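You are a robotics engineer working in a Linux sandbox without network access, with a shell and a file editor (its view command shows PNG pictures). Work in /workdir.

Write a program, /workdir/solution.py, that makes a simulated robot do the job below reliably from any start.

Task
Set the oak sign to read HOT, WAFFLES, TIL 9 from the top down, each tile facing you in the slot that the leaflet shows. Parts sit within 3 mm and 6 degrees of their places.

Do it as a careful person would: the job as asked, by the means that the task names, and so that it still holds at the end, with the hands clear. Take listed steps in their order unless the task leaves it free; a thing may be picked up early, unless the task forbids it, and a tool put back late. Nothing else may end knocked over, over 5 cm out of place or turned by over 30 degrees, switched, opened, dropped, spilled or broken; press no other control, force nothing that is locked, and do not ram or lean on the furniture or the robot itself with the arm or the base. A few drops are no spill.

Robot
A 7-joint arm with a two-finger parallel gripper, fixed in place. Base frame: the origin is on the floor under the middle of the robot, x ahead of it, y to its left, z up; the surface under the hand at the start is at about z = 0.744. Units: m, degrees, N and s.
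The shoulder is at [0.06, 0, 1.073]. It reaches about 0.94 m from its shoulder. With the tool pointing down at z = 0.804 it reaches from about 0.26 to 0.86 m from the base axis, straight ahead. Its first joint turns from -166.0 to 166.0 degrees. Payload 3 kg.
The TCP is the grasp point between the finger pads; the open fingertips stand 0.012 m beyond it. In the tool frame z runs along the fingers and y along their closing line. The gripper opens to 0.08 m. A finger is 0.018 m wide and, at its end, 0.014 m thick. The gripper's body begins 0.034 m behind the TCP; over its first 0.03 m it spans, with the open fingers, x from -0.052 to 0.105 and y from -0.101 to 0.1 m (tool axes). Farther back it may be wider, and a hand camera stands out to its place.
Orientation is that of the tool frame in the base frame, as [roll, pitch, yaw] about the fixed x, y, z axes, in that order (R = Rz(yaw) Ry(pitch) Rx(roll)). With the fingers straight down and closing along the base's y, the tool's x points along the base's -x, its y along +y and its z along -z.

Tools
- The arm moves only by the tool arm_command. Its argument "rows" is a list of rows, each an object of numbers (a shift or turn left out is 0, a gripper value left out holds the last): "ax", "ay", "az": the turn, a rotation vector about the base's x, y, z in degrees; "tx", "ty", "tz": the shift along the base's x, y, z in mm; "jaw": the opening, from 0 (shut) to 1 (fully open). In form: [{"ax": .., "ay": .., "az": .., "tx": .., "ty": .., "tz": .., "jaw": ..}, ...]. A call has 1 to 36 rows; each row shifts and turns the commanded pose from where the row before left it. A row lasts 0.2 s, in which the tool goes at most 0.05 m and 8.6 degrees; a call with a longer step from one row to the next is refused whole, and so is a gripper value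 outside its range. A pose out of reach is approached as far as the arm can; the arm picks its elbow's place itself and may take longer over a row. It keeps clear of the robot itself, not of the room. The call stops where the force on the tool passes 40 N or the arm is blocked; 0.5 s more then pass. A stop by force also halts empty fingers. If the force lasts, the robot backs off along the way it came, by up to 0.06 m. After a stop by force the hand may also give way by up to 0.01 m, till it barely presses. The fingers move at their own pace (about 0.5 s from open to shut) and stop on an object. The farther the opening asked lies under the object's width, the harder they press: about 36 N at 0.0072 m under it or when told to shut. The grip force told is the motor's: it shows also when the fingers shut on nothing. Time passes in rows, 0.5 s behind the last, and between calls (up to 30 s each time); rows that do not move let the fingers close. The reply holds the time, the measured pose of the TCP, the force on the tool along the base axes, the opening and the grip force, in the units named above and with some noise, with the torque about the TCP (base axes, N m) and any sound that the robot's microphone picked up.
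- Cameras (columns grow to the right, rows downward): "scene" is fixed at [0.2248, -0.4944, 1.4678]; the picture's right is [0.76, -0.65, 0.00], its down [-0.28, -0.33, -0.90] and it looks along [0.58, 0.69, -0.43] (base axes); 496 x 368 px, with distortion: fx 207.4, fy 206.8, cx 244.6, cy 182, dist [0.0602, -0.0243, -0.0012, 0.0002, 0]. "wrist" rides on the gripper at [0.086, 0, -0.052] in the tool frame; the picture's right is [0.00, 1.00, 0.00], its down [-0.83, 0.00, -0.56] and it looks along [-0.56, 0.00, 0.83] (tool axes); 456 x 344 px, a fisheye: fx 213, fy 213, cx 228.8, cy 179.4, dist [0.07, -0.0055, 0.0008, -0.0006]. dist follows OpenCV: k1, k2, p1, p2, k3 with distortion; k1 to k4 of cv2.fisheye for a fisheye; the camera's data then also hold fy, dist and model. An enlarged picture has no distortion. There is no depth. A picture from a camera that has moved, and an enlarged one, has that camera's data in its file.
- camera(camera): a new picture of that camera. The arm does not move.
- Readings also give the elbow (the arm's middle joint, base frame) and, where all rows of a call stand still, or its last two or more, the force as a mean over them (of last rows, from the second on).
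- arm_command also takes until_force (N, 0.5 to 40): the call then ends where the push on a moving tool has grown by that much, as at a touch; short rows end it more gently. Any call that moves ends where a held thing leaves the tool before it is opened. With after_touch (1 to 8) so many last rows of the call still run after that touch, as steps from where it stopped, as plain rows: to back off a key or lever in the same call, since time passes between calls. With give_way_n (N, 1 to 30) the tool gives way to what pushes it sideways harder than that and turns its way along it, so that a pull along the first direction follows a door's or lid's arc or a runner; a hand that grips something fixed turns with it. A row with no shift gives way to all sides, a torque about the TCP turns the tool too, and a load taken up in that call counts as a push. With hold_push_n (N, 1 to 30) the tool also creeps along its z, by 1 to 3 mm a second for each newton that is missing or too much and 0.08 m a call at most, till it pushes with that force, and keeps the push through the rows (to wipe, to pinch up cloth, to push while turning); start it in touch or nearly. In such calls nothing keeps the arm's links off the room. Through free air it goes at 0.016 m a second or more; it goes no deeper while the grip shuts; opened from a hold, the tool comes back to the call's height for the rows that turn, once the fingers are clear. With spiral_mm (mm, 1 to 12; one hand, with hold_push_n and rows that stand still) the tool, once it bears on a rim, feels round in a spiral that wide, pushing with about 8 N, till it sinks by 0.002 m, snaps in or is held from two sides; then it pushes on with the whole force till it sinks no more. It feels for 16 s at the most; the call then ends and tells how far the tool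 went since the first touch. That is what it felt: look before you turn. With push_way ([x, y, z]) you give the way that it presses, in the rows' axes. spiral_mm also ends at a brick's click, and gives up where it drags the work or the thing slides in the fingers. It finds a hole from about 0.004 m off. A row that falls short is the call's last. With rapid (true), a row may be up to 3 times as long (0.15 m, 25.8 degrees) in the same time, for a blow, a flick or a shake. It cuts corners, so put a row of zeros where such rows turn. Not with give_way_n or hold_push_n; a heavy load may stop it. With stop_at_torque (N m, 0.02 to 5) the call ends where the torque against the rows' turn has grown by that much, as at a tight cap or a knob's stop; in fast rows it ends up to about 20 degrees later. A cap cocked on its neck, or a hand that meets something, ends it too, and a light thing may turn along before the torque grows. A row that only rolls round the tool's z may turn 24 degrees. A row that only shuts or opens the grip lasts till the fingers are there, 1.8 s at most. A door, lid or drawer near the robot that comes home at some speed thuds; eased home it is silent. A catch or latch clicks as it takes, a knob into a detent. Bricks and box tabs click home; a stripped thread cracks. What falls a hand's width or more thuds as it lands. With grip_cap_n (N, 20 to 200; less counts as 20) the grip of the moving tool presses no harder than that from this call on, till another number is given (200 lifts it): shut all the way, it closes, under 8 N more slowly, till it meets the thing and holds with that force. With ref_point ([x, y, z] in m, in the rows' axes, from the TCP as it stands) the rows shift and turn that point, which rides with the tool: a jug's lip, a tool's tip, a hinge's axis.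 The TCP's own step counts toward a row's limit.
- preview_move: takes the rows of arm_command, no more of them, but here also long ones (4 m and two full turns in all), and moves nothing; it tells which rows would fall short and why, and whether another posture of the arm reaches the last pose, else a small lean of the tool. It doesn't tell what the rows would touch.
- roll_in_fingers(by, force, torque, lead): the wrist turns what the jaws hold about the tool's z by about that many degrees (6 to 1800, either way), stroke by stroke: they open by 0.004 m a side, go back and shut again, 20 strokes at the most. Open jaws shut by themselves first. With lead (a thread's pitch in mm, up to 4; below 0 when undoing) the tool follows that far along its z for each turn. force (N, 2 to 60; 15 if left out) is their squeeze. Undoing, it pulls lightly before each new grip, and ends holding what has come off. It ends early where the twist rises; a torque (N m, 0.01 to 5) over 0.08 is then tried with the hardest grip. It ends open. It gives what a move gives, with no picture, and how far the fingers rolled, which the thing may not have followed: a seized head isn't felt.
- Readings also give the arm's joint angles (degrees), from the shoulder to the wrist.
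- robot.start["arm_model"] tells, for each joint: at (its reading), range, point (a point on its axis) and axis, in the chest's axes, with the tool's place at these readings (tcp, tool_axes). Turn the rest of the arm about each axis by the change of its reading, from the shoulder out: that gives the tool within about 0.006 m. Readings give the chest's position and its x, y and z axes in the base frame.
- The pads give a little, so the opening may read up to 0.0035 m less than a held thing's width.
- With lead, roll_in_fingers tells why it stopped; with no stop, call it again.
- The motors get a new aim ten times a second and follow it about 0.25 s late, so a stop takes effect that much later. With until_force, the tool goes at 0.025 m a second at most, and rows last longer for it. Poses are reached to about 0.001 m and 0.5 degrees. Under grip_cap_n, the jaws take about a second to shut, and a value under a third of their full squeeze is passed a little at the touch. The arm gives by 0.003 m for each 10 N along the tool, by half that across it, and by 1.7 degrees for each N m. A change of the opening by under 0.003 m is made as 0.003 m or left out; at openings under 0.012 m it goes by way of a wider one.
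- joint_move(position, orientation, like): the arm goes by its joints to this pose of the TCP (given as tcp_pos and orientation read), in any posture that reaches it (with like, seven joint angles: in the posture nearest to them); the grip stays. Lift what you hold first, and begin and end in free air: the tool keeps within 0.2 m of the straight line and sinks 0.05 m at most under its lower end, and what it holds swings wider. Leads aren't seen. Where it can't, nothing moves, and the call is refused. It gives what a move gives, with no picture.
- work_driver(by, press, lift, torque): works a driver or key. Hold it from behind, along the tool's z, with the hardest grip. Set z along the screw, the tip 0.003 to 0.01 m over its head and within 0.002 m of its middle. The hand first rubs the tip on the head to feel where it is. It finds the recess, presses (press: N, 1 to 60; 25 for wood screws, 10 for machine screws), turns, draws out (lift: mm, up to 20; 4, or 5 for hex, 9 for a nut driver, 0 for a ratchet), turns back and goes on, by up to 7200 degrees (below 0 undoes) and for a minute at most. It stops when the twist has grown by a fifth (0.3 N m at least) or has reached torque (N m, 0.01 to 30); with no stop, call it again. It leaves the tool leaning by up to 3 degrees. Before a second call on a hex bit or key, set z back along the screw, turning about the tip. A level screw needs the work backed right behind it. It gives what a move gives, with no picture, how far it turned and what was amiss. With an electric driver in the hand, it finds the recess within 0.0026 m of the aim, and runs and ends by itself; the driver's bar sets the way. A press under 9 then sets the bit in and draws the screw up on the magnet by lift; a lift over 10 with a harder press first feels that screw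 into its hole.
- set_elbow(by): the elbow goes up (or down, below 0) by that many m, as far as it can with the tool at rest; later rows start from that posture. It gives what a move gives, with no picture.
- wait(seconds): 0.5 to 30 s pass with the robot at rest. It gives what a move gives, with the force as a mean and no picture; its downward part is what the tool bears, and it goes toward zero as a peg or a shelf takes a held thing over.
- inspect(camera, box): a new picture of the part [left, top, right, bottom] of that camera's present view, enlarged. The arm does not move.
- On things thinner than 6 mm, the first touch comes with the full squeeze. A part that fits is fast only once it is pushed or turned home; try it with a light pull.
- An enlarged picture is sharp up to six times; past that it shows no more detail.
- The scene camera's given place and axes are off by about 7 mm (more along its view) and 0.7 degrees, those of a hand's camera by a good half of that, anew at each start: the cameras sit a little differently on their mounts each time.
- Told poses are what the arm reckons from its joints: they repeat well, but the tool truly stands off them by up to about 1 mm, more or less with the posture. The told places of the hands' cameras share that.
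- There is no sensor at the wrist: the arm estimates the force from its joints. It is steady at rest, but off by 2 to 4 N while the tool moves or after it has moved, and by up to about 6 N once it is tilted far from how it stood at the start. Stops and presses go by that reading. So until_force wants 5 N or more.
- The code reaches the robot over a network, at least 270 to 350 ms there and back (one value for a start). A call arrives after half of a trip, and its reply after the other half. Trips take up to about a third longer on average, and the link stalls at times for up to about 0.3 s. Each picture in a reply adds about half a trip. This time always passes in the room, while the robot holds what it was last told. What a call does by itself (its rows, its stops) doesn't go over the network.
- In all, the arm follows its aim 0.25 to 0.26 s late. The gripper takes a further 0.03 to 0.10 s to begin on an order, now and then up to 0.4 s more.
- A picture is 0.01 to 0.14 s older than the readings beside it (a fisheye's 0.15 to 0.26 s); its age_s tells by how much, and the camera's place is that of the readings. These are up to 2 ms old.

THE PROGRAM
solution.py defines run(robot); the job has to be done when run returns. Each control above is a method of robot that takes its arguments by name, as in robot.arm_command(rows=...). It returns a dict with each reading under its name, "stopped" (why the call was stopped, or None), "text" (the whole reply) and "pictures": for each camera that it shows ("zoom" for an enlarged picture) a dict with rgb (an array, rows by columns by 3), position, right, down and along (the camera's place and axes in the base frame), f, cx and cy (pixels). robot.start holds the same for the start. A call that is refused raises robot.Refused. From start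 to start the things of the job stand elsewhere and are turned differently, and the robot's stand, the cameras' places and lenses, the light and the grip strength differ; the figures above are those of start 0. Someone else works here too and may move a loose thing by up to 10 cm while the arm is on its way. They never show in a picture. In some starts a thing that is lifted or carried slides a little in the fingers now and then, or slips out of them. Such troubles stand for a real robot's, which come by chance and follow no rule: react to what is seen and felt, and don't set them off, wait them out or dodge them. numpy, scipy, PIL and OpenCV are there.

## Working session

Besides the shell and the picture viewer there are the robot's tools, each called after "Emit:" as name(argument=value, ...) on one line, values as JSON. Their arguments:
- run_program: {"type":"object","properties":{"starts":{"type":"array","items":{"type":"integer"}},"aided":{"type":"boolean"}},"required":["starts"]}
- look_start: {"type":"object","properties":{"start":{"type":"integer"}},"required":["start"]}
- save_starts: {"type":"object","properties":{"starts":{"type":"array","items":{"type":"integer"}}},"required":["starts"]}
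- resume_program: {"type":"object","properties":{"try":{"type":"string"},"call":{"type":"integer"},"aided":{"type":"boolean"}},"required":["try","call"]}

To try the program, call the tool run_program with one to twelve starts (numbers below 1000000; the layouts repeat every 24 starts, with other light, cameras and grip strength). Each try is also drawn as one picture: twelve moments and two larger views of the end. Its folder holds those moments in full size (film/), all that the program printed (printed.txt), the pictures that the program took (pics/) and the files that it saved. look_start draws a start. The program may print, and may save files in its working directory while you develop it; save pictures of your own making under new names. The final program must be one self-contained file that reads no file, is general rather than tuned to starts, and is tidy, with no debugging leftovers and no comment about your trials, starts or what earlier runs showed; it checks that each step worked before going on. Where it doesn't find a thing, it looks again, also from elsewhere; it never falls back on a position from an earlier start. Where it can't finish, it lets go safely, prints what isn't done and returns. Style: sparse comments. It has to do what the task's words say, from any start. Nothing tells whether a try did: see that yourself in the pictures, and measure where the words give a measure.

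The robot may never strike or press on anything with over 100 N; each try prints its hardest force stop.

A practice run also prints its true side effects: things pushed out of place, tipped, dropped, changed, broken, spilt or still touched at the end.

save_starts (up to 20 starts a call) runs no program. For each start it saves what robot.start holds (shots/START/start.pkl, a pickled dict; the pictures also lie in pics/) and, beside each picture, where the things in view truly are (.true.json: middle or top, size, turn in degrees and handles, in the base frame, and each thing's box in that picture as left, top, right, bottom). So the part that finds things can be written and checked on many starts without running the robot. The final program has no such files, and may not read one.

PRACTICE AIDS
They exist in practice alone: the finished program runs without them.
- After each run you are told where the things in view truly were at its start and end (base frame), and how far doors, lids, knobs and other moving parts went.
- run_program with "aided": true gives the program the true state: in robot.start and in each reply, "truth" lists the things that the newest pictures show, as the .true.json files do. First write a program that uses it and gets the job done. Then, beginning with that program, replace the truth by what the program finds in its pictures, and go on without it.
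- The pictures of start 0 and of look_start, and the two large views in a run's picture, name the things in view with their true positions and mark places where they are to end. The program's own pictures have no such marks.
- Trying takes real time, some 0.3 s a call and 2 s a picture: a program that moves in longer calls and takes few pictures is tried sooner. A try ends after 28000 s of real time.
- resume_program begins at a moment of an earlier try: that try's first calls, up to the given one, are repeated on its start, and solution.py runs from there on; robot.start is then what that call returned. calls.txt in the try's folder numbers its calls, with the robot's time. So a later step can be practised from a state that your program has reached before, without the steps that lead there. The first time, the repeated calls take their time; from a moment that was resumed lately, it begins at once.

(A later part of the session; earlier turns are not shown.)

View /workdir/runs/031_start2047/film.png

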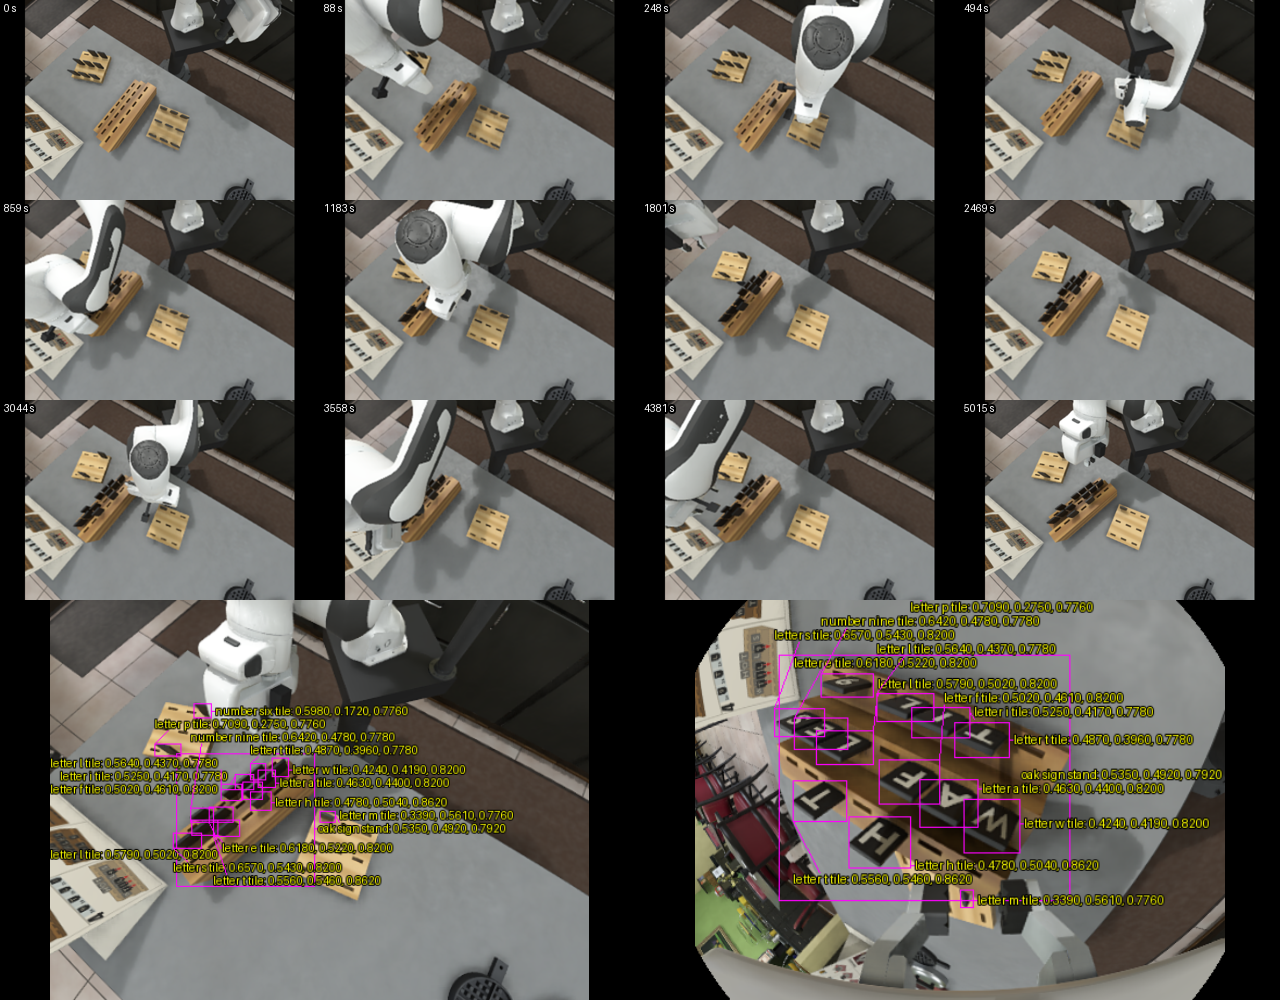

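```bash
cd /workdir && ls && wc -l src/*.py && cat extra.py | head && cat src/d_scene.py
```

```text
bad27.pkl
bad28.pkl
build.py
cal.py
cal2.pkl
chk.py
clean.py
clean_prev.py
d1.txt
d2.txt
dall.txt
dev.py
dr2.py
drops.py
dry.py
dry2.py
dry3.py
dry4.py
dry4all.sh
dryall.sh
ds
e1.py
e2.py
e3.py
e4.py
ed.py
exp_base.py
extra.py
extra_drop.py
extra_gap.py
extra_old.py
g1.pkl
g2.pkl
geo.py
grips.pkl
lay.py
lay2.py
lay3.py
lg.py
mkgrip.py
mkloose.py
mont.py
p1.py
p2.py
p3.py
pics
rect.py
runs
shots
sm.sh
solution.py
solution_final29.py
src
src_bak18
src_bak19
src_bak22
src_bak24
src_bak26
src_bak28
start0
stuck.pkl
t.py
t1.py
t10.py
t11.py
t12.py
t13.py
t14.py
t15.py
t16.py
t17.py
t18.py
t19.py
t2.py
t20.py
t21.py
t22.py
t23.py
t24.py
t25.py
t26.py
t27.py
t28.py
t29.py
t3.py
t30.py
t31.py
t4.py
t5.py
t6.py
t7.py
t8.py
t9.py
top.py
truth.py
   379 src/a_geom.py
   569 src/b_vision.py
   128 src/c_arm.py
   311 src/d_scene.py
   369 src/e_plan.py
   319 src/f_job.py
  2075 total
# ---------------------------------------------------------------- finding things

OVERVIEW = 1.13  # a height of the tool that clears everything on the table
ROUGH_TABLE = 0.744
PICK_OPENING = 0.022


class Scene:
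    """Where things are, and the looking that it takes to know."""

    def __init__(self, arm):
        self.arm, self.stand, self.racks, self.leaflet = arm, new_stand(), [], None
        self.table, self.last_view = ROUGH_TABLE, None
        self.strays = []  # poses of loose tiles that are left for later
        self.on_table = [arm.pose[:3, 3]]  # more points that the table is known to reach under

    @property
    def holders(self):
        return [holder for holder in [self.stand, *self.racks] if holder.pose is not None]

    def table_box(self):
        return Boxes.spanning((-2, 2, -2, 2, 0, self.table))

    def clutter(self):
        leaflet = Boxes() if self.leaflet is None else LEAFLET.at(self.leaflet).grown(0.008)
        return sum(map(TILE.at, self.strays), leaflet)

    def around(self, *holders):
        """Everything on the table but these holders, with a margin."""
        return sum((other.boxes().at(other.pose).grown(0.004) for other in self.holders if other not in holders),
                   self.clutter())

    def obstacles(self, holder=None, without=None):
        boxes = self.around(holder) + self.table_box()
        return boxes if holder is None else boxes + holder.boxes(without).at(holder.pose)

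    def ground(self):
        """What a tile may lie on."""
        return sum((holder.body.at(holder.pose) for holder in self.holders), self.table_box())

    def dark(self):
        """What a tile cannot be made out against."""
        return sum((holder.tile_boxes().at(holder.pose) for holder in self.holders), self.clutter())

    def inside_table(self, points):
        """How far points lie inside the part of the table that the things on it span."""
        feet = sum((holder.body.at(holder.home) for holder in self.holders), LEAFLET.at(self.leaflet))
        sides = ConvexHull(np.r_[feet.corners(), self.on_table][:, :2]).equations
        return -(points[..., :2] @ sides[:, :2].T + sides[:, 2]).max(-1)

    def go(self, goal, opening=None):
        """Travels to the goal: well above the work when empty, and low with a tile."""
        arm, empty = self.arm, self.arm.held is None
        lowest = min(goal[2, 3], arm.aim[2, 3])
        if empty and apart(goal, arm.aim) > 0.2:
            lowest = max(lowest, self.table + 0.175)
        arm.travel(goal, self.obstacles(), lowest, opening)
        arm.raise_elbow(empty and bool(clearance(goal, hand(arm.opening), self.obstacles())[0] > 0.025))

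    def go_over(self, point, height, spin):
        """Takes the hand over a point, as little above the given height as it can."""
        for extra in np.arange(0, 0.3, 0.03):
            goal = within_reach(from_polar([azimuth(point), max(radius(point), 0.36), height + extra, spin, 0, 0]))[0]
            if clearance(goal, hand(self.arm.opening) + self.arm.load(), self.obstacles())[0] > 0.02:
                break
        self.go(goal)

    def best_fit(self, holder, views, middle, span, height_doubt=0.0005):
        """The pose of a holder near the middle that fits one of the hand's views best, and how sure it is."""
        others = self.around(holder)

        def best_of(guesses):
            fits = [fit_holder(holder, guess, [view], others, height_doubt) for guess, view in product(guesses, views)
                    if view.tool is not None and view.shows(apply(guess, holder.mouths)).mean() > 0.6]
            return max(((fit.share * fit.count / (fit.count + 50), pose) for pose, fit in fits),
                       key=lambda found: found[0], default=(-1.0, guesses[0]))

        places = [holder.unflipped(place) for place in likely_places(holder, views, middle, span, others)]
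        _, pose = best_of(places + [holder.pose] * (holder.pose is not None))
        sure, pose = best_of([pose, *holder.look_alikes(pose)])
        return pose, sure

    def survey(self):
        arm, stand = self.arm, self.stand
        views = [View(arm.robot.start["pictures"]["scene"])]
        middle = np.array([0.4, 0.1, self.table])
        heading = azimuth(likely_places(stand, [views[0], arm.lens], middle, 0.8)[0][:3, 3])
        for offset in (0, 30, -30, 60, -60, 95, -95):
            for turned, reach, spin in ((-22, 0.55, -180), (22, 0.55, -180), (0, 0.68, -90), (0, 0.68, -10)):
                goal = from_polar([np.clip(heading + offset + turned, -120, 120), reach, OVERVIEW, spin, 0, 0])[0]
                arm.travel(goal, self.obstacles(), OVERVIEW, FULL_OPENING)
                views.append(arm.look())
            if stand.pose is None:
                pose, sure = self.best_fit(stand, views[-4:], middle, 0.8, height_doubt=0.01)
                if sure < 0.75:
                    continue
                stand.pose, self.table = pose, pose[2, 3]
            if not self.find_leaflet(views[-4:]) or not (stand.home is not None or self.calibrate()):
                continue
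            for view in views[1:]:
                view.camera = view.tool @ arm.mount
            self.find_leaflet(views[1:])
            while len(self.racks) < 2 and self.find_rack(views):
                pass
            if len(self.racks) == 2:
                self.on_table = np.r_[self.on_table, table_top(views[1:], stand.pose[:3, 3], self.around())]
                return
        raise Trouble("the stand, the leaflet and both racks were not all found")

    def find_leaflet(self, views):
        middle, span = (self.stand.pose, 0.75) if self.leaflet is None else (self.leaflet, 0.15)
        pose, match = fit_leaflet(views, np.r_[middle[:2, 3], self.table], span)
        if match > 0.7:
            self.leaflet = pose
        return self.leaflet is not None

    def calibrate(self):
        arm, stand = self.arm, self.stand
        views = []
        for spin in (-10, -95, -180):
            self.go_over(stand.pose[:3, 3], self.table + 0.21, spin)
            views.append(arm.look(apply(arm.pose, [0, 0, 0.06]), zoom=138))
        mount, pose, fit = fit_mount(arm.mount, stand, views)
        if fit.share < 0.8:
            stand.pose = None
            return False
        arm.mount, stand.pose, stand.home, self.table = mount, pose, pose, pose[2, 3]
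        return True

    def find_rack(self, views):
        rack = new_rack()
        pose, sure = self.best_fit(rack, views, self.stand.pose[:3, 3], 0.65)
        if sure > 0.55:
            rack.pose = rack.home = pose
            self.racks.append(rack)
        return rack in self.racks

    def check(self, holder, at):
        """Looks at a point of the holder and brings its pose up to date; gives the view if it stood as known."""
        view = self.last_view = self.arm.look(apply(holder.pose, at))
        guess = shift(z=self.table - holder.pose[2, 3]) @ holder.pose
        pose, fit = fit_holder(holder, guess, [view], self.around(holder), 0.0001)
        if fit.share > 0.55 and fit.count > 30 and apart(pose, guess) < 0.006:
            holder.pose = pose
            self.read(holder, view)
            return view
        self.find_again(holder)
        if apart(guess, holder.pose) > 0.03:  # someone else has put it there
            holder.home = holder.pose @ inv(guess) @ holder.home
        return None

    def find_again(self, holder):
        middle = holder.pose[:3, 3]
        views = []
        for spin in (polar(self.arm.aim)[3], -90, -180, 0, -270):
            self.go_over(middle, self.table + (0.33 if views else 0.25), spin)
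            views.append(self.arm.look())
            pose, sure = self.best_fit(holder, views, middle, 0.2)
            if sure > (0.65 if len(views) == 1 else 0.55):
                holder.pose = pose
                return
        raise Trouble(f"the {holder.name} was not found again")

    def read(self, holder, view):
        for (slot, tile), facing in product(holder.tiles.items(), FACINGS):
            tile.note(facing, read_face(view, holder.pose @ holder.seat(slot, facing), self.obstacles(holder, slot)))

    def viewpoint(self, holder, faces, used):
        """A tool pose, unlike those used, that shows as many of the faces (slot, facing) as well as can be."""
        arm = self.arm
        poses = np.array([holder.pose @ holder.seat(*face) for face in faces])
        middle = poses[:, :3, 3].mean(0)
        steps = np.arange(-0.15, 0.16, 0.05)
        grid = np.array(list(product(azimuth(middle) + np.degrees(steps / radius(middle)), radius(middle) + steps,
                                     middle[2] + np.array([0.1, 0.15, 0.21]), range(-270, 1, 45), [0], (0, -25))))
        tools = within_reach(from_polar(grid))
        cameras = tools @ arm.mount
        rays = (poses @ [0, -0.004, 0.036, 1])[:, :3] - cameras[:, None, :3, 3]
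        slant = dot(unit(rays), poses[:, :3, 1])
        quality = np.minimum(slant, 0.55) * np.minimum(0.22 / norm(rays, axis=-1), 1)
        quality *= (slant > 0.28) & arm.lens.frames(arm.lens.pixels(rays @ cameras[:, :3, :3]), 45)
        effort = (abs(grid - polar(arm.aim)) * [0.001, 0.1, 0.1, 0.0004, 0, 0]).sum(1) - 0.003 * grid[:, 5]
        best, most = None, -np.inf
        obstacles, solid = self.obstacles(), self.obstacles(holder)
        gripper = PALM + fingers(PICK_OPENING).grown(0.003)
        corners = np.array([apply(pose, FACE_CORNERS) for pose in poses])
        for k in np.argsort(effort - quality.sum(1)):
            if quality[k].sum() - effort[k] <= most:
                break
            if quality[k].any() and all(apart(tools[k], pose) > 0.04 for pose in used):
                hidden = (solid + gripper.at(tools[k])).hide(cameras[k, :3, 3], corners)
                gain = quality[k] @ ~hidden.any(1)
                if gain > max(0, most + effort[k]) and clearance(tools[k], hand(PICK_OPENING), obstacles)[0] > 0.015:
                    best, most = tools[k], gain - effort[k]
        return best

    def read_tiles(self, holder, facings=None):
        """Reads the unread tiles that can be seen. Unless told, takes them to face the same way as the others."""
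        used = []
        for _ in range(6):
            sides = facings or {tile.facing for tile in holder.tiles.values() if tile.letter != "?"} or FACINGS
            holder.tiles = {slot: tile for slot, tile in holder.tiles.items()
                            if tile.letter != "?" or not all(map(tile.is_blank, sides))}
            faces = [(slot, side) for (slot, tile), side in product(holder.tiles.items(), sides)
                     if tile.letter == "?" and not tile.is_blank(side)]
            goal = self.viewpoint(holder, faces, used) if faces else None
            if goal is None:
                break
            self.go(goal, PICK_OPENING)
            if self.check(holder, holder.mouths[[slot for slot, _ in faces]].mean(0) + [0, 0, 0.02]):
                used.append(goal)

    def stands_in(self, holder, slot, views):
        """Whether a tile stands all the way down in this slot: by the height of its letter, else by its outline."""
        seats = [holder.pose @ holder.seat(slot, facing) for facing in FACINGS]
        matches = [max(max(read_face(view, seat @ shift(z=height), self.obstacles(holder, slot)).values(), default=0)
                       for view, seat in product(views, seats)) for height in (-0.001, 0.0065, 0.0135)]
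        if max(matches) > 0.75:
            return np.argmax(matches) == 0
        dark = sum((other.tile_boxes(slot if other is holder else None).at(other.pose) for other in self.holders),
                   Boxes())
        pose, fit = fit_tile(seats[0], views, [0.0005, 0.0003, 0.0003, 0.7, 1.5, 1], self.ground().grown(0.001) + dark,
                             dark, shift(z=0.006), (4, 3, 2))
        return fit.share > 0.55 and is_seated(pose, seats[0])

    def unseated(self, holder, faces):
        """Looks at tiles from the front, each given as (slot, facing); gives those that do not stand in their slots."""
        doubts, used = dict.fromkeys(faces, 0), []
        for _ in range(len(faces) + 2):
            faces = [face for face, count in doubts.items() if count < 2]
            goal = self.viewpoint(holder, faces, used) if faces else None
            if goal is None:
                break
            self.go(goal, PICK_OPENING)
            view = self.check(holder, holder.mouths[[slot for slot, _ in faces]].mean(0) + [0, 0, 0.02])
            if view is None:
                continue
            used.append(goal)
            for slot, facing in faces:
                if shows_face(view, holder.pose @ holder.seat(slot, facing), self.obstacles(holder, slot)):
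                    doubts[slot, facing] += 1
                    if self.stands_in(holder, slot, [view]):
                        del doubts[slot, facing]
        return [slot for (slot, _), count in doubts.items() if count]

    def views_of(self, spot, count, avoid=()):
        """Looks at a spot from places as far apart as can be."""
        arm = self.arm
        steps = np.arange(-0.12, 0.13, 0.06)
        grid = np.array(list(product(azimuth(spot) + np.degrees(steps / radius(spot)), radius(spot) + steps,
                                     spot[2] + np.array([0.1, 0.15, 0.2, 0.28]), range(-270, 1, 45), [0], [0])))
        tools = within_reach(from_polar(grid))
        cameras = tools @ arm.mount
        rays = spot - cameras[:, :3, 3]
        pixels = arm.lens.pixels((rays[:, None] @ cameras[:, :3, :3])[:, 0])
        framed = norm(pixels - arm.lens.pixels(np.array([0, -0.15, 1])), axis=1) < 75
        usable = np.flatnonzero(framed)[clearance(tools[framed], hand(FULL_OPENING), self.obstacles()) > 0.015]
        patch, solid = square(0.02, 0.02).reshape(-1, 3) + spot, self.ground() + self.dark()
        patch[:, 2] = np.maximum(spot[2], self.ground().top(patch) + 0.007)
        worth = np.array([1 - solid.hide(cameras[k, :3, 3], patch).mean() - 2 * norm(rays[k]) for k in usable])
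        views, ways = [], [unit(spot - view.eye) for view in avoid]
        for _ in range(count * (len(usable) > 0)):
            fresh = norm(unit(rays[usable]) - np.reshape(ways, (-1, 1, 3)), axis=2).min(0, initial=0.7)
            k = usable[np.argmax(worth + fresh - 0.0005 * abs(grid[usable, 3] - polar(arm.aim)[3]))]
            self.go(tools[k], FULL_OPENING)
            views.append(arm.look(spot))
            ways.append(unit(rays[k]))
        return views

    def spots_near(self, near):
        """Looks round, ever more widely, and gives the spots where a loose tile may lie."""
        views, last = [], polar(self.arm.aim)[3]
        for aside, inward, span in ((0, 0, 0.25), (14, 0.1, 0.45), (-14, 0.1, 0.45), (0, 0.25, 0.45)):
            over = from_polar([azimuth(near) + aside, radius(near) - inward, 0, 0, 0, 0])[0, :3, 3]
            for last in sorted((-220, -120, -20), key=lambda spin: abs(spin - last)):
                self.go_over(over, self.table + 0.3, last)
                views.append(self.arm.look())
            for holder in self.holders:
                pose, fit = fit_holder(holder, holder.pose, views[-3:], self.around(holder), 0.0001)
                if fit.share > 0.6 and fit.count > 200 and apart(pose, holder.pose) > 0.002:
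                    holder.pose = pose
            yield from dark_spots(views, near, span, self.ground(), self.dark())

    def empty_slots(self, near):
        return [(holder, slot) for holder in self.holders
                for slot, mouth in enumerate(apply(holder.pose, holder.mouths))
                if slot not in holder.tiles and norm((mouth - near)[:2]) < 0.04]

    def find_loose_tile(self, last_known):
        """The pose of a tile that is in none of the known places, or None."""
        near = middle_of(last_known)
        self.strays = [pose for pose in self.strays if pose is not last_known]
        was_down = TILE.gap(last_known[None], self.ground())[0] < 0.01
        tried, likeliest, most = [], None, 0.5
        for spot in chain([near] * int(was_down), self.spots_near(near)):
            earlier = [view for other, views in tried if norm(spot - other) < 0.03 for view in views]
            views = self.views_of(spot, 3, earlier) if len(earlier) <= 3 and 0.3 < radius(spot) < 1.0 else []
            if not views:
                continue
            tried.append((spot, views))
            pose, match = find_tile(views + earlier, spot, self.ground(), self.dark(), last_known)
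            for holder, slot in self.empty_slots(spot):
                if match < 0.73 and self.stands_in(holder, slot, views):
                    return holder.pose @ holder.seat(slot)
            if match > (0.6 if spot is near else 0.7):
                return pose
            if match > most:
                likeliest, most = pose, match
        return likeliest
```

```bash
cd /workdir && cat src/e_plan.py
```

```text
# ---------------------------------------------------------------- planning

CLEAR, TIGHT = 0.0025, 0.0008  # room to leave round the hand, and round the fingers at a loose tile
PLAY = 0.008  # by which the fingers open round a thing
REGRIP_COST, OUT_OF_REACH_COST = 7.0, 25.0


def ranked(choices):
    costs, poses = zip(*sorted(choices, key=lambda choice: choice[0]))
    return np.array(costs), np.array(poses)


# Tool poses in a tile's frame: the side of the camera, the tilt, the shift along the tile, and the depth of the grip.
TILTS = (0, 8, -8, 16, -16, 23, -23, 30, -30)
GRASP_COSTS, GRASPS = ranked(
    ((tilt / 14) ** 2 + abs(along) / 8 + ((20 - deep) / 7) ** 2,
     shift(along / 1000, 0, TILE_HEIGHT - deep / 1000) @ turn("y", tilt) @ shift(z=FINGERTIP) @ turn("z", side) @ DOWN)
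    for side, tilt, along, deep in product((0, 180), TILTS, (0, 6, -6), (20, 16, 13, 11)))

# Poses in which a tile is let go, in its seat's frame. Leaning forward and only part of the way in, it keeps
# the hand off the rows above. The last is kept for a tile that sits badly in the fingers.
ENTRY_COSTS, ENTRIES = ranked(
    ((lean / 6) ** 2 + ((11 - deep) / 5) ** 2, shift(z=TAB - deep / 2000) @ turn("x", lean) @ shift(z=-deep / 2000))
    for lean, deep in ((0, 11), (3, 11), (3, 8), (6, 7), (6, 5), (8, 5), (9, 3.5)))

# Grips across the stand's top tier, in the stand's frame.
STAND_GRIPS = np.array([shift(x, 0.05, 0.088) @ turn("y", tilt) @ shift(z=FINGERTIP) @ turn("z", side) @ DOWN
                        for x, tilt, side in product((0, 0.066, -0.066, 0.125, -0.125), (0, 15, -15), (0, 180))])
TIER = 0.05

# A slanting grip across a lying tile's width, in its frame, with which it can be stood up.
LYING = shift(z=TILE_THICK / 2) @ turn("x", -90) @ inv(TILE_MIDDLE)
RAISING_GRASP = shift(0, -0.013, 0.046) @ turn("x", 63) @ turn("z", 90) @ DOWN
DRAG_OPENING = 0.012


def tipped(tilt):
    """The tool pose, tilted about its closing line, in which the fingertips' lower edge is at the origin."""
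    return turn("y", tilt) @ shift(-0.009 * np.sign(tilt), 0, FINGERTIP) @ DOWN


def over(pose):
    """A level frame at a lying tile's middle, with y along the tile."""
    return level(*middle_of(pose), bearing(pose[:3, 2]) + 90)


def flat_grasps(pose, yaws):
    return np.array([over(pose) @ level(0, 0, -0.001, yaw) @ tipped(tilt) for yaw in yaws for tilt in (0, 27, -27)])


def flat_presses(pose):
    """Costs and tool poses for setting the fingertips on a lying tile."""
    return ranked(
        (abs(tilt) / 15 + 100 * abs(along), over(pose) @ level(0, along, 0.004, yaw) @ tipped(tilt))
        for along, yaw, tilt in product((0, 0.016, -0.016), range(0, 360, 15), (0, 15, -15, 27, -27, 39, -39)))


def loose_grasps(pose):
    """Costs, tool poses and openings for taking a tile however it lies: across its width, faces or length."""
    if pose[2, 2] > 0.95:
        yield GRASP_COSTS, pose @ GRASPS, PICK_OPENING
    holds = ([(0, 0, z) for z in (0.046, 0.035, 0.022)],
             [(x, 0, z) for x in (-0.009, 0, 0.009) for z in (0.049, 0.034, 0.02)] + [(0, 0, 0.008)],
             [(x, 0, TILE_HEIGHT / 2) for x in (0, 0.007, -0.007)])
    for axis, points in enumerate(holds):
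        for levelled in ((1, 0.5, 0) if abs(pose[2, axis]) > 0.05 else (1,)):
            for askew, side in product((0, 18, -18), (1, -1)):
                closing = side * apply(turn("z", askew), unit(pose[:3, axis] * [1, 1, levelled]))
                misfit = np.degrees(np.arccos(min(abs(closing @ pose[:3, axis]), 1)))
                if misfit > 30 or abs(closing[2]) > 0.6:
                    continue
                upright = np.eye(4)
                ahead = unit(np.cross(closing, [0, 0, -1]))
                upright[:3, :3] = np.c_[ahead, closing, np.cross(ahead, closing)]
                extent = width(inv(upright) @ pose)
                for play in (0.012, 0.005):
                    choices = []
                    for tilt, point, deep in product((0, 15, -15, 27, -27, 39, -39, 47, -47), points, (0.002, 0.007)):
                        lowest = FINGERTIP * np.cos(np.radians(tilt)) + 0.009 * np.sin(np.radians(abs(tilt)))
                        tool = shift(*apply(pose, point)) @ shift(z=lowest - deep) @ upright @ turn("y", tilt)
                        off_middle = 40 * norm(np.subtract(point, TILE_MIDDLE[:3, 3]))
                        cost = (tilt / 40) ** 2 + (misfit / 10) ** 2 + off_middle + 0.012 / play - 100 * deep
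                        choices.append((cost, tool))
                    yield *ranked(choices), min(extent + play, FULL_OPENING)


def tries(tool, failed):
    """How often a tool pose has been tried in vain; infinite from the third time on."""
    count = sum(apart(tool, other, 0.03) < 0.015 for other in failed)
    return count if count < 3 else np.inf


def from_above(held):
    """Whether a tile is held as it has to be for a slot: by its faces and from its top."""
    return width(held) < 0.02 and held[2, 2] < -0.6


def headroom(held):
    """How far the hand stays above the table if the held tile is stood on it."""
    return hand(FULL_OPENING).at(inv(held)).bottom() if held[2, 2] < -0.2 else 0.0


def effort(tools, opening, obstacles, clear=CLEAR):
    """The cost of taking tool poses and coming down to them; infinite where it cannot be done."""
    flat = tools.reshape(-1, 4, 4)
    shape = (PALM + CAMERA).grown(CLEAR - clear) + fingers(opening)
    ok = clearance(flat, shape, obstacles) >= clear
    ok[ok] = clearance(shift(z=0.02) @ flat[ok], shape, obstacles) >= clear
    costs = np.full(len(flat), np.inf)
    posture = Posture(flat[ok])
    costs[ok] = 50 * np.maximum(posture.stretch - 0.685, 0) + 0.1 * np.maximum(abs(posture.roll) - 150, 0)
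    return costs.reshape(tools.shape[:-2])


def varied(costs, tools):
    """The cheapest choice for each way that the tool can point."""
    chosen = {}
    for k in np.argsort(costs)[:np.isfinite(costs).sum()]:
        chosen.setdefault(tuple(np.round(tools[k, 0, [0, 2]], 2)), k)
    return costs[list(chosen.values())], tools[list(chosen.values())]


@cache
def sign_entries(target):
    """Costs and tool poses in the stand's frame, by entry and grasp, that keep clear of the finished sign."""
    stand = new_stand()
    stand.tiles = WANTED
    tools = stand.seat(target) @ ENTRIES[:-1, None] @ GRASPS
    room = hand(TILE_THICK + PLAY).gap(tools.reshape(-1, 4, 4), stand.boxes(target)).reshape(tools.shape[:2])
    return np.where(room >= CLEAR + 0.0005, ENTRY_COSTS[:-1, None], np.inf), tools


class Planner:
    """Chooses grips, slots and places; it moves nothing."""

    def __init__(self, scene):
        self.scene, self.stand = scene, scene.stand

    def pick_costs(self, holder, slot, facing):
        tools = holder.pose @ holder.seat(slot, facing) @ GRASPS
        return GRASP_COSTS + effort(tools, PICK_OPENING, self.scene.obstacles(holder, slot))

    def setting_costs(self, target):
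        """By grasp, the cost of setting a tile into a slot of the sign."""
        if target is None:
            return np.zeros(len(GRASPS))
        costs, tools = sign_entries(target)
        costs, ok = costs.copy(), np.isfinite(costs)
        costs[ok] += effort(self.stand.pose @ tools[ok], TILE_THICK + PLAY, self.scene.obstacles(self.stand, target))
        return costs.min(0)

    def entry(self, holder, slot, facing, held):
        """The pose in its holder's frame in which to let the held tile go, or None."""
        poses = holder.seat(slot, facing) @ ENTRIES
        for obstacles in (self.scene.obstacles(holder, slot).grown(slack) for slack in (0, -0.0015)):
            costs = ENTRY_COSTS + effort(holder.pose @ poses @ inv(held), TILE_THICK + PLAY, obstacles)
            if np.isfinite(costs.min()):
                return poses[costs.argmin()]
        return None

    def parking_places(self, target):
        """Free slots from which a tile could be taken to the target, each with the cost of that."""
        onward = self.setting_costs(target)
        slots = [(self.stand, slot) for slot in range(7) if slot not in WANTED] + [*product(self.scene.racks, range(9))]
        places = [(holder, slot, facing) for holder, slot in slots if slot not in holder.tiles for facing in FACINGS]
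        costs = {place: (self.pick_costs(*place) + onward).min() + 2 * (place[0] is self.stand) for place in places}
        return {place: cost for place, cost in costs.items() if np.isfinite(cost)}

    def parking_costs(self, places, grasps):
        """By place and grasp, the cost of standing a tile there."""
        costs = np.zeros((len(places), len(grasps)))
        for row, ((holder, slot, facing), cost) in zip(costs, places.items()):
            tools = holder.pose @ holder.seat(slot, facing) @ ENTRIES[0] @ grasps
            row += cost + effort(tools, TILE_THICK + PLAY, self.scene.obstacles(holder, slot).grown(0.002))
        return costs

    def parking(self, held, target, near):
        places = self.parking_places(target)
        costs = self.parking_costs(places, inv(held)[None])[:, 0]
        costs += [5 * norm(apply(holder.pose, holder.mouths[slot]) - near) for holder, slot, _ in places]
        return list(places)[costs.argmin()] if np.isfinite(costs.min(initial=np.inf)) else None

    def loose_grasp(self, pose, failed, slack):
        """The tool pose and opening for a loose tile, if possible such that it can be stood up; or None."""
        obstacles = self.scene.ground() + self.scene.dark().grown(-slack) + TILE.at(pose)
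        best, least = None, np.inf
        for costs, tools, opening in loose_grasps(pose):
            for cost, tool in zip(costs + effort(tools, opening, obstacles, clear=TIGHT), tools):
                if cost < least:
                    held = squared(inv(tool) @ pose)
                    cost += 5 * tries(tool, failed)
                    cost += 0 if from_above(held) else np.interp(headroom(held), (0.004, 0.005, 0.018), (6, 3, 2))
                if cost < least:
                    best, least = (tool, opening), cost
        return best

    def drag(self, pose, failed):
        """Tool poses, from and to, that draw a loose tile under the fingertips to where it can be gripped; or None."""
        ground = self.scene.ground()
        obstacles, middle = ground + self.scene.dark(), middle_of(pose)
        ways = np.r_[square(0.03, 0.01).reshape(-1, 3), square(0.16, 0.02).reshape(-1, 3)]
        grid = np.array([(*way, yaw) for way in ways for yaw in range(-60, 61, 15)])
        grid = grid[abs(ground.top(middle + grid[:, :3]) - ground.top(middle)) < 0.002]
        moves = np.array([[level(*middle + share * way[:3], share * way[3]) for share in (1, 0.75, 0.5, 0.25)]
                          for way in grid]) @ shift(*-middle)
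        room = min(TILE.gap(pose[None], obstacles)[0], 0) - 0.002
        free = (TILE.gap((moves @ pose).reshape(-1, 4, 4), obstacles) > room).reshape(-1, 4).all(1)
        free &= self.scene.inside_table(middle + grid[:, :3]) > min(self.scene.inside_table(middle) - 0.01, 0.01)
        grid, moves = grid[free], moves[free]
        costs = 30 * norm(grid * [1, 1, 1, 0.0007], axis=1) + np.hstack(
            [3 * abs(tools[:, 2, 0]) + effort(moves[:, :1] @ tools, opening, obstacles.grown([0.003, 0.003, 0]), TIGHT)
             for tools, opening in ((flat_grasps(pose, (90, 270)), 0.05), (flat_grasps(pose, (0, 180)), 0.07))]).min(1)
        press_costs, presses = flat_presses(pose)
        press_costs = press_costs + effort(presses, DRAG_OPENING, obstacles, TIGHT)
        press_costs, presses = press_costs[np.isfinite(press_costs)], presses[np.isfinite(press_costs)]
        press_costs += [tries(tool, failed) for tool in presses]
        for k in np.argsort(costs)[:min(np.isfinite(costs).sum(), 300)]:
            total = press_costs + effort(moves[k][:, None] @ presses, DRAG_OPENING, obstacles, TIGHT).max(0)
            if np.isfinite(total).any():
                return presses[total.argmin()], moves[k, 0] @ presses[total.argmin()]
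        return None

    def on_table(self, held, near, rests, retakes):
        """The tool pose that sets the held tile on the free table, where one of the retakes can follow; or None.

        The rests are costs and poses of the tile, and the retakes are tool poses, both relative to the place.
        """
        scene = self.scene
        spots = square(0.8, 0.025).reshape(-1, 3) + [*SHOULDER[:2], scene.table]
        room = np.minimum(scene.around().distance(spots).min(1), scene.inside_table(spots) + 0.005)
        usable = (room > 0.045) & (radius(spots) > 0.37) & (radius(spots) < 0.78)
        places = shifts(spots[usable])[:, None] @ [turn("z", yaw) for yaw in range(0, 360, 20)]
        cramped, far_out = np.maximum(0.08 - room, 0), np.maximum(radius(spots) - 0.65, 0)
        costs = (2 * norm(spots - near, axis=1) + 60 * cramped + 20 * far_out)[usable, None]
        obstacles = scene.around().grown(0.008) + scene.table_box()
        again = effort(places[:, :, None] @ retakes, 0.06, obstacles, TIGHT).min(2, initial=10)
        costs = (costs + again + (np.roll(again, 1, axis=1) + np.roll(again, -1, axis=1)) / 4).ravel()
        opening = min(width(held) + 2 * PLAY, FULL_OPENING)
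        rest_costs, rests = ranked((cost, shift(z=-(TILE + fingers(opening).at(inv(held))).at(pose).bottom()) @ pose)
                                   for cost, pose in rests)
        best, least = None, np.inf
        for batch in np.array_split(np.argsort(costs), 40):
            if costs[batch].min(initial=np.inf) < least:
                tools = places.reshape(-1, 1, 4, 4)[batch] @ rests @ inv(held)
                outward = dot(unit(tools[..., :2, 3]), tools[..., :2, 2])
                total = costs[batch, None] + rest_costs + (1 + outward) ** 2
                total += effort(shift(z=0.001) @ tools, opening, obstacles, TIGHT)
                if total.min() < least:
                    best, least = tools.reshape(-1, 4, 4)[total.argmin()], total.min()
        return best

    def standing(self, held, near):
        return self.on_table(held, near, [(0, np.eye(4))], GRASPS[:2]) if headroom(held) > 0.004 else None

    def laying(self, held, near):
        rests = [((lean / 20) ** 2, turn(axis, lean) @ LYING @ turn("z", side))
                 for axis, lean, side in product("xy", (0, 20, -20, 40, -40, 65, -65, 85, -85), (0, 180))]
        return self.on_table(held, near, rests, [LYING @ RAISING_GRASP])

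    def handles(self, holder):
        """Costs, tool poses in the holder's frame and the opening for sliding it by its top tier or by a tile."""
        if holder is self.stand:
            ok = hand(TIER + PLAY).gap(STAND_GRIPS, holder.boxes()) >= CLEAR
            return 4 * abs(STAND_GRIPS[ok, 0, 2]), STAND_GRIPS[ok], TIER + PLAY
        choices = [varied(np.where(hand(PICK_OPENING).gap(holder.seat(slot) @ GRASPS, holder.boxes(slot)) >= CLEAR,
                                   GRASP_COSTS / 2, np.inf), holder.seat(slot) @ GRASPS)
                   for slot, tile in holder.tiles.items() if tile.letter != "?"]
        costs, tools = map(np.concatenate, zip(*choices, (GRASP_COSTS[:0], GRASPS[:0])))
        return costs, tools, PICK_OPENING

    def slide(self, holder, uses, homeward=False, room_for=(), ignoring=None):
        """The handle, opening and goal of a slide that is worth making; or None.

        Each use holds the costs and tool poses, in the holder's frame, of the ways to do one step;
        the first is due now. Room is made for one of the shapes in room_for.
        """
        scene, heavy = self.scene, holder is self.stand
        homeward = homeward and apart(holder.pose, holder.home) > 0.022
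        others = scene.around(holder, ignoring)
        obstacles = others + scene.table_box()

        def drawbacks(poses, total, slack=0.0, limit=np.inf):
            if homeward:
                total = total + [800 * max(apart(pose, holder.home) - 0.006, 0) for pose in poses]
            if room_for:
                gaps = [shape.gap(inv(poses), holder.boxes().grown([0.02, 0.02, 0])) for shape in room_for]
                total = total + 40 * (np.max(gaps, axis=0) < CLEAR)
            for rank, (costs, tools) in enumerate(uses):
                hopeful = total < limit
                costs = costs - costs.min(initial=OUT_OF_REACH_COST)
                costs = costs + effort(poses[hopeful, None] @ tools, PICK_OPENING, obstacles.grown(slack))
                total[hopeful] += np.minimum(costs.min(1, initial=np.inf), OUT_OF_REACH_COST if rank else 200)
            return total

        least = drawbacks(holder.pose[None], np.zeros(1))[0] - (12 if heavy else 4)
        grip_costs, grips, opening = self.handles(holder)
        grip_costs = grip_costs + effort(holder.pose @ grips, opening, obstacles)
        if least <= 0 or not np.isfinite(grip_costs).any():
            return None
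        short = homeward or heavy and not room_for
        moves = shifts((square(0.084, 0.012) if short else square(0.15, 0.015)).reshape(-1, 3))
        start = level(*(holder.home if homeward else holder.pose)[:3, 3], bearing(holder.home[:3, 0]))
        turns = [turn("z", yaw) for yaw in (range(-27, 28, 9) if heavy else (-21, 0, 21))]
        goals = (moves[:, None] @ start @ turns).reshape(-1, 4, 4)
        room = min(holder.body.gap(holder.pose[None], others)[0] - 0.001, 0.008)
        goals = goals[(holder.body.gap(goals, others) >= room) & (scene.inside_table(goals[:, :3, 3]) > 0.06)]
        lever = 0.55 * norm(holder.body.halves[-1, :2])  # of the table's drag against a turn
        ways = (goals - holder.pose)[:, :3, 3]
        swings = lever * np.radians(wrap(bearing(goals[:, :3, 0]) - bearing(holder.pose[:3, 0])))
        lengths = np.hypot(norm(ways, axis=1), swings)
        costs = drawbacks(goals, (60 if heavy else 15) * lengths + 2 * (abs(swings) > 0.005), 0.006, least)
        best = None
        for k in np.argsort(costs):
            if costs[k] >= least:
                break
            poses = np.array([blend(holder.pose, goals[k], share) for share in (0.25, 0.5, 0.75, 1)])
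            twist = np.cross(grips[:, :3, 3] @ holder.pose[:3, :3].T, ways[k])[:, 2] - lever * swings[k]
            total = (costs[k] + grip_costs + (twist / (0.05 * lengths[k] + 1e-9)) ** 2
                     + effort(poses[:, None] @ grips, opening, obstacles).max(0))
            if total.min() < least and holder.body.gap(poses, others).min() >= room:
                best, least = (grips[total.argmin()], opening, goals[k]), total.min()
        return best

    def slide_away(self, pose):
        """A holder and its slide that leave room to grip or drag a loose tile, or are a first step to that; or None."""
        scene = self.scene
        grips, presses = flat_grasps(pose, (90, 270, 0, 180)), shift(z=0.002) @ flat_presses(pose)[1]
        ways = (grips, FULL_OPENING, []), (presses, DRAG_OPENING, []), (grips, FULL_OPENING, scene.holders)
        for tools, opening, also in ways:
            for holder in scene.holders[::-1]:
                usable = tools[np.isfinite(effort(tools, opening, scene.around(holder, *also), TIGHT))]
                shapes = [hand(0.07).at(tool) for tool in usable[:1 if also else 16]]
                carries_it = holder.body.at(holder.pose).top(middle_of(pose)) > 0
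                slide = self.slide(holder, [], room_for=shapes) if shapes and not carries_it else None
                if slide:
                    return holder, slide
        return None

    def uses(self, holder, moves):
        if holder is self.stand:
            entries = [sign_entries(target) for _, _, target in moves if target is not None]
            return [varied((costs + GRASP_COSTS).ravel(), tools.reshape(-1, 4, 4)) for costs, tools in entries]
        uses = []
        for slot, target in (move[1:] for move in moves if move[0] is holder):
            tools = holder.seat(slot, holder.tiles[slot].facing) @ GRASPS
            ok = hand(PICK_OPENING).gap(tools, holder.boxes(slot)) >= CLEAR
            costs = GRASP_COSTS + np.minimum(self.setting_costs(target), REGRIP_COST)
            uses.append(varied(np.where(ok, costs, np.inf), tools))
        return uses

    def slide_for(self, holder, moves, ignoring=None):
        """A slide that the moves need. A holder goes back once done with, a rack before its last handle is taken."""
        uses = self.uses(holder, moves)
        homeward = not uses
        if len(uses) == 1 and holder is not self.stand:
            leaving = [slot for source, slot, _ in moves if source is holder]
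            staying = np.reshape([holder.seat(slot) for slot in holder.tiles if slot not in leaving], (-1, 1, 4, 4))
            handles = np.array([pose @ staying @ GRASPS[:2] for pose in (holder.pose, holder.home)])
            homeward = not np.isfinite(effort(handles, PICK_OPENING, self.scene.around(holder)).max(0)).any()
        return self.slide(holder, uses, homeward, ignoring=ignoring)

    def slide_aside(self, other, holder, moves):
        """A slide that takes another holder out of the way of the slide that this one needs; or None."""
        needed = self.slide_for(holder, moves, ignoring=other)
        if needed is None:
            return None
        way = holder.body.at(blend(holder.pose, needed[2], 0.5)) + holder.body.at(needed[2])
        return self.slide(other, self.uses(other, moves), room_for=[way])
```

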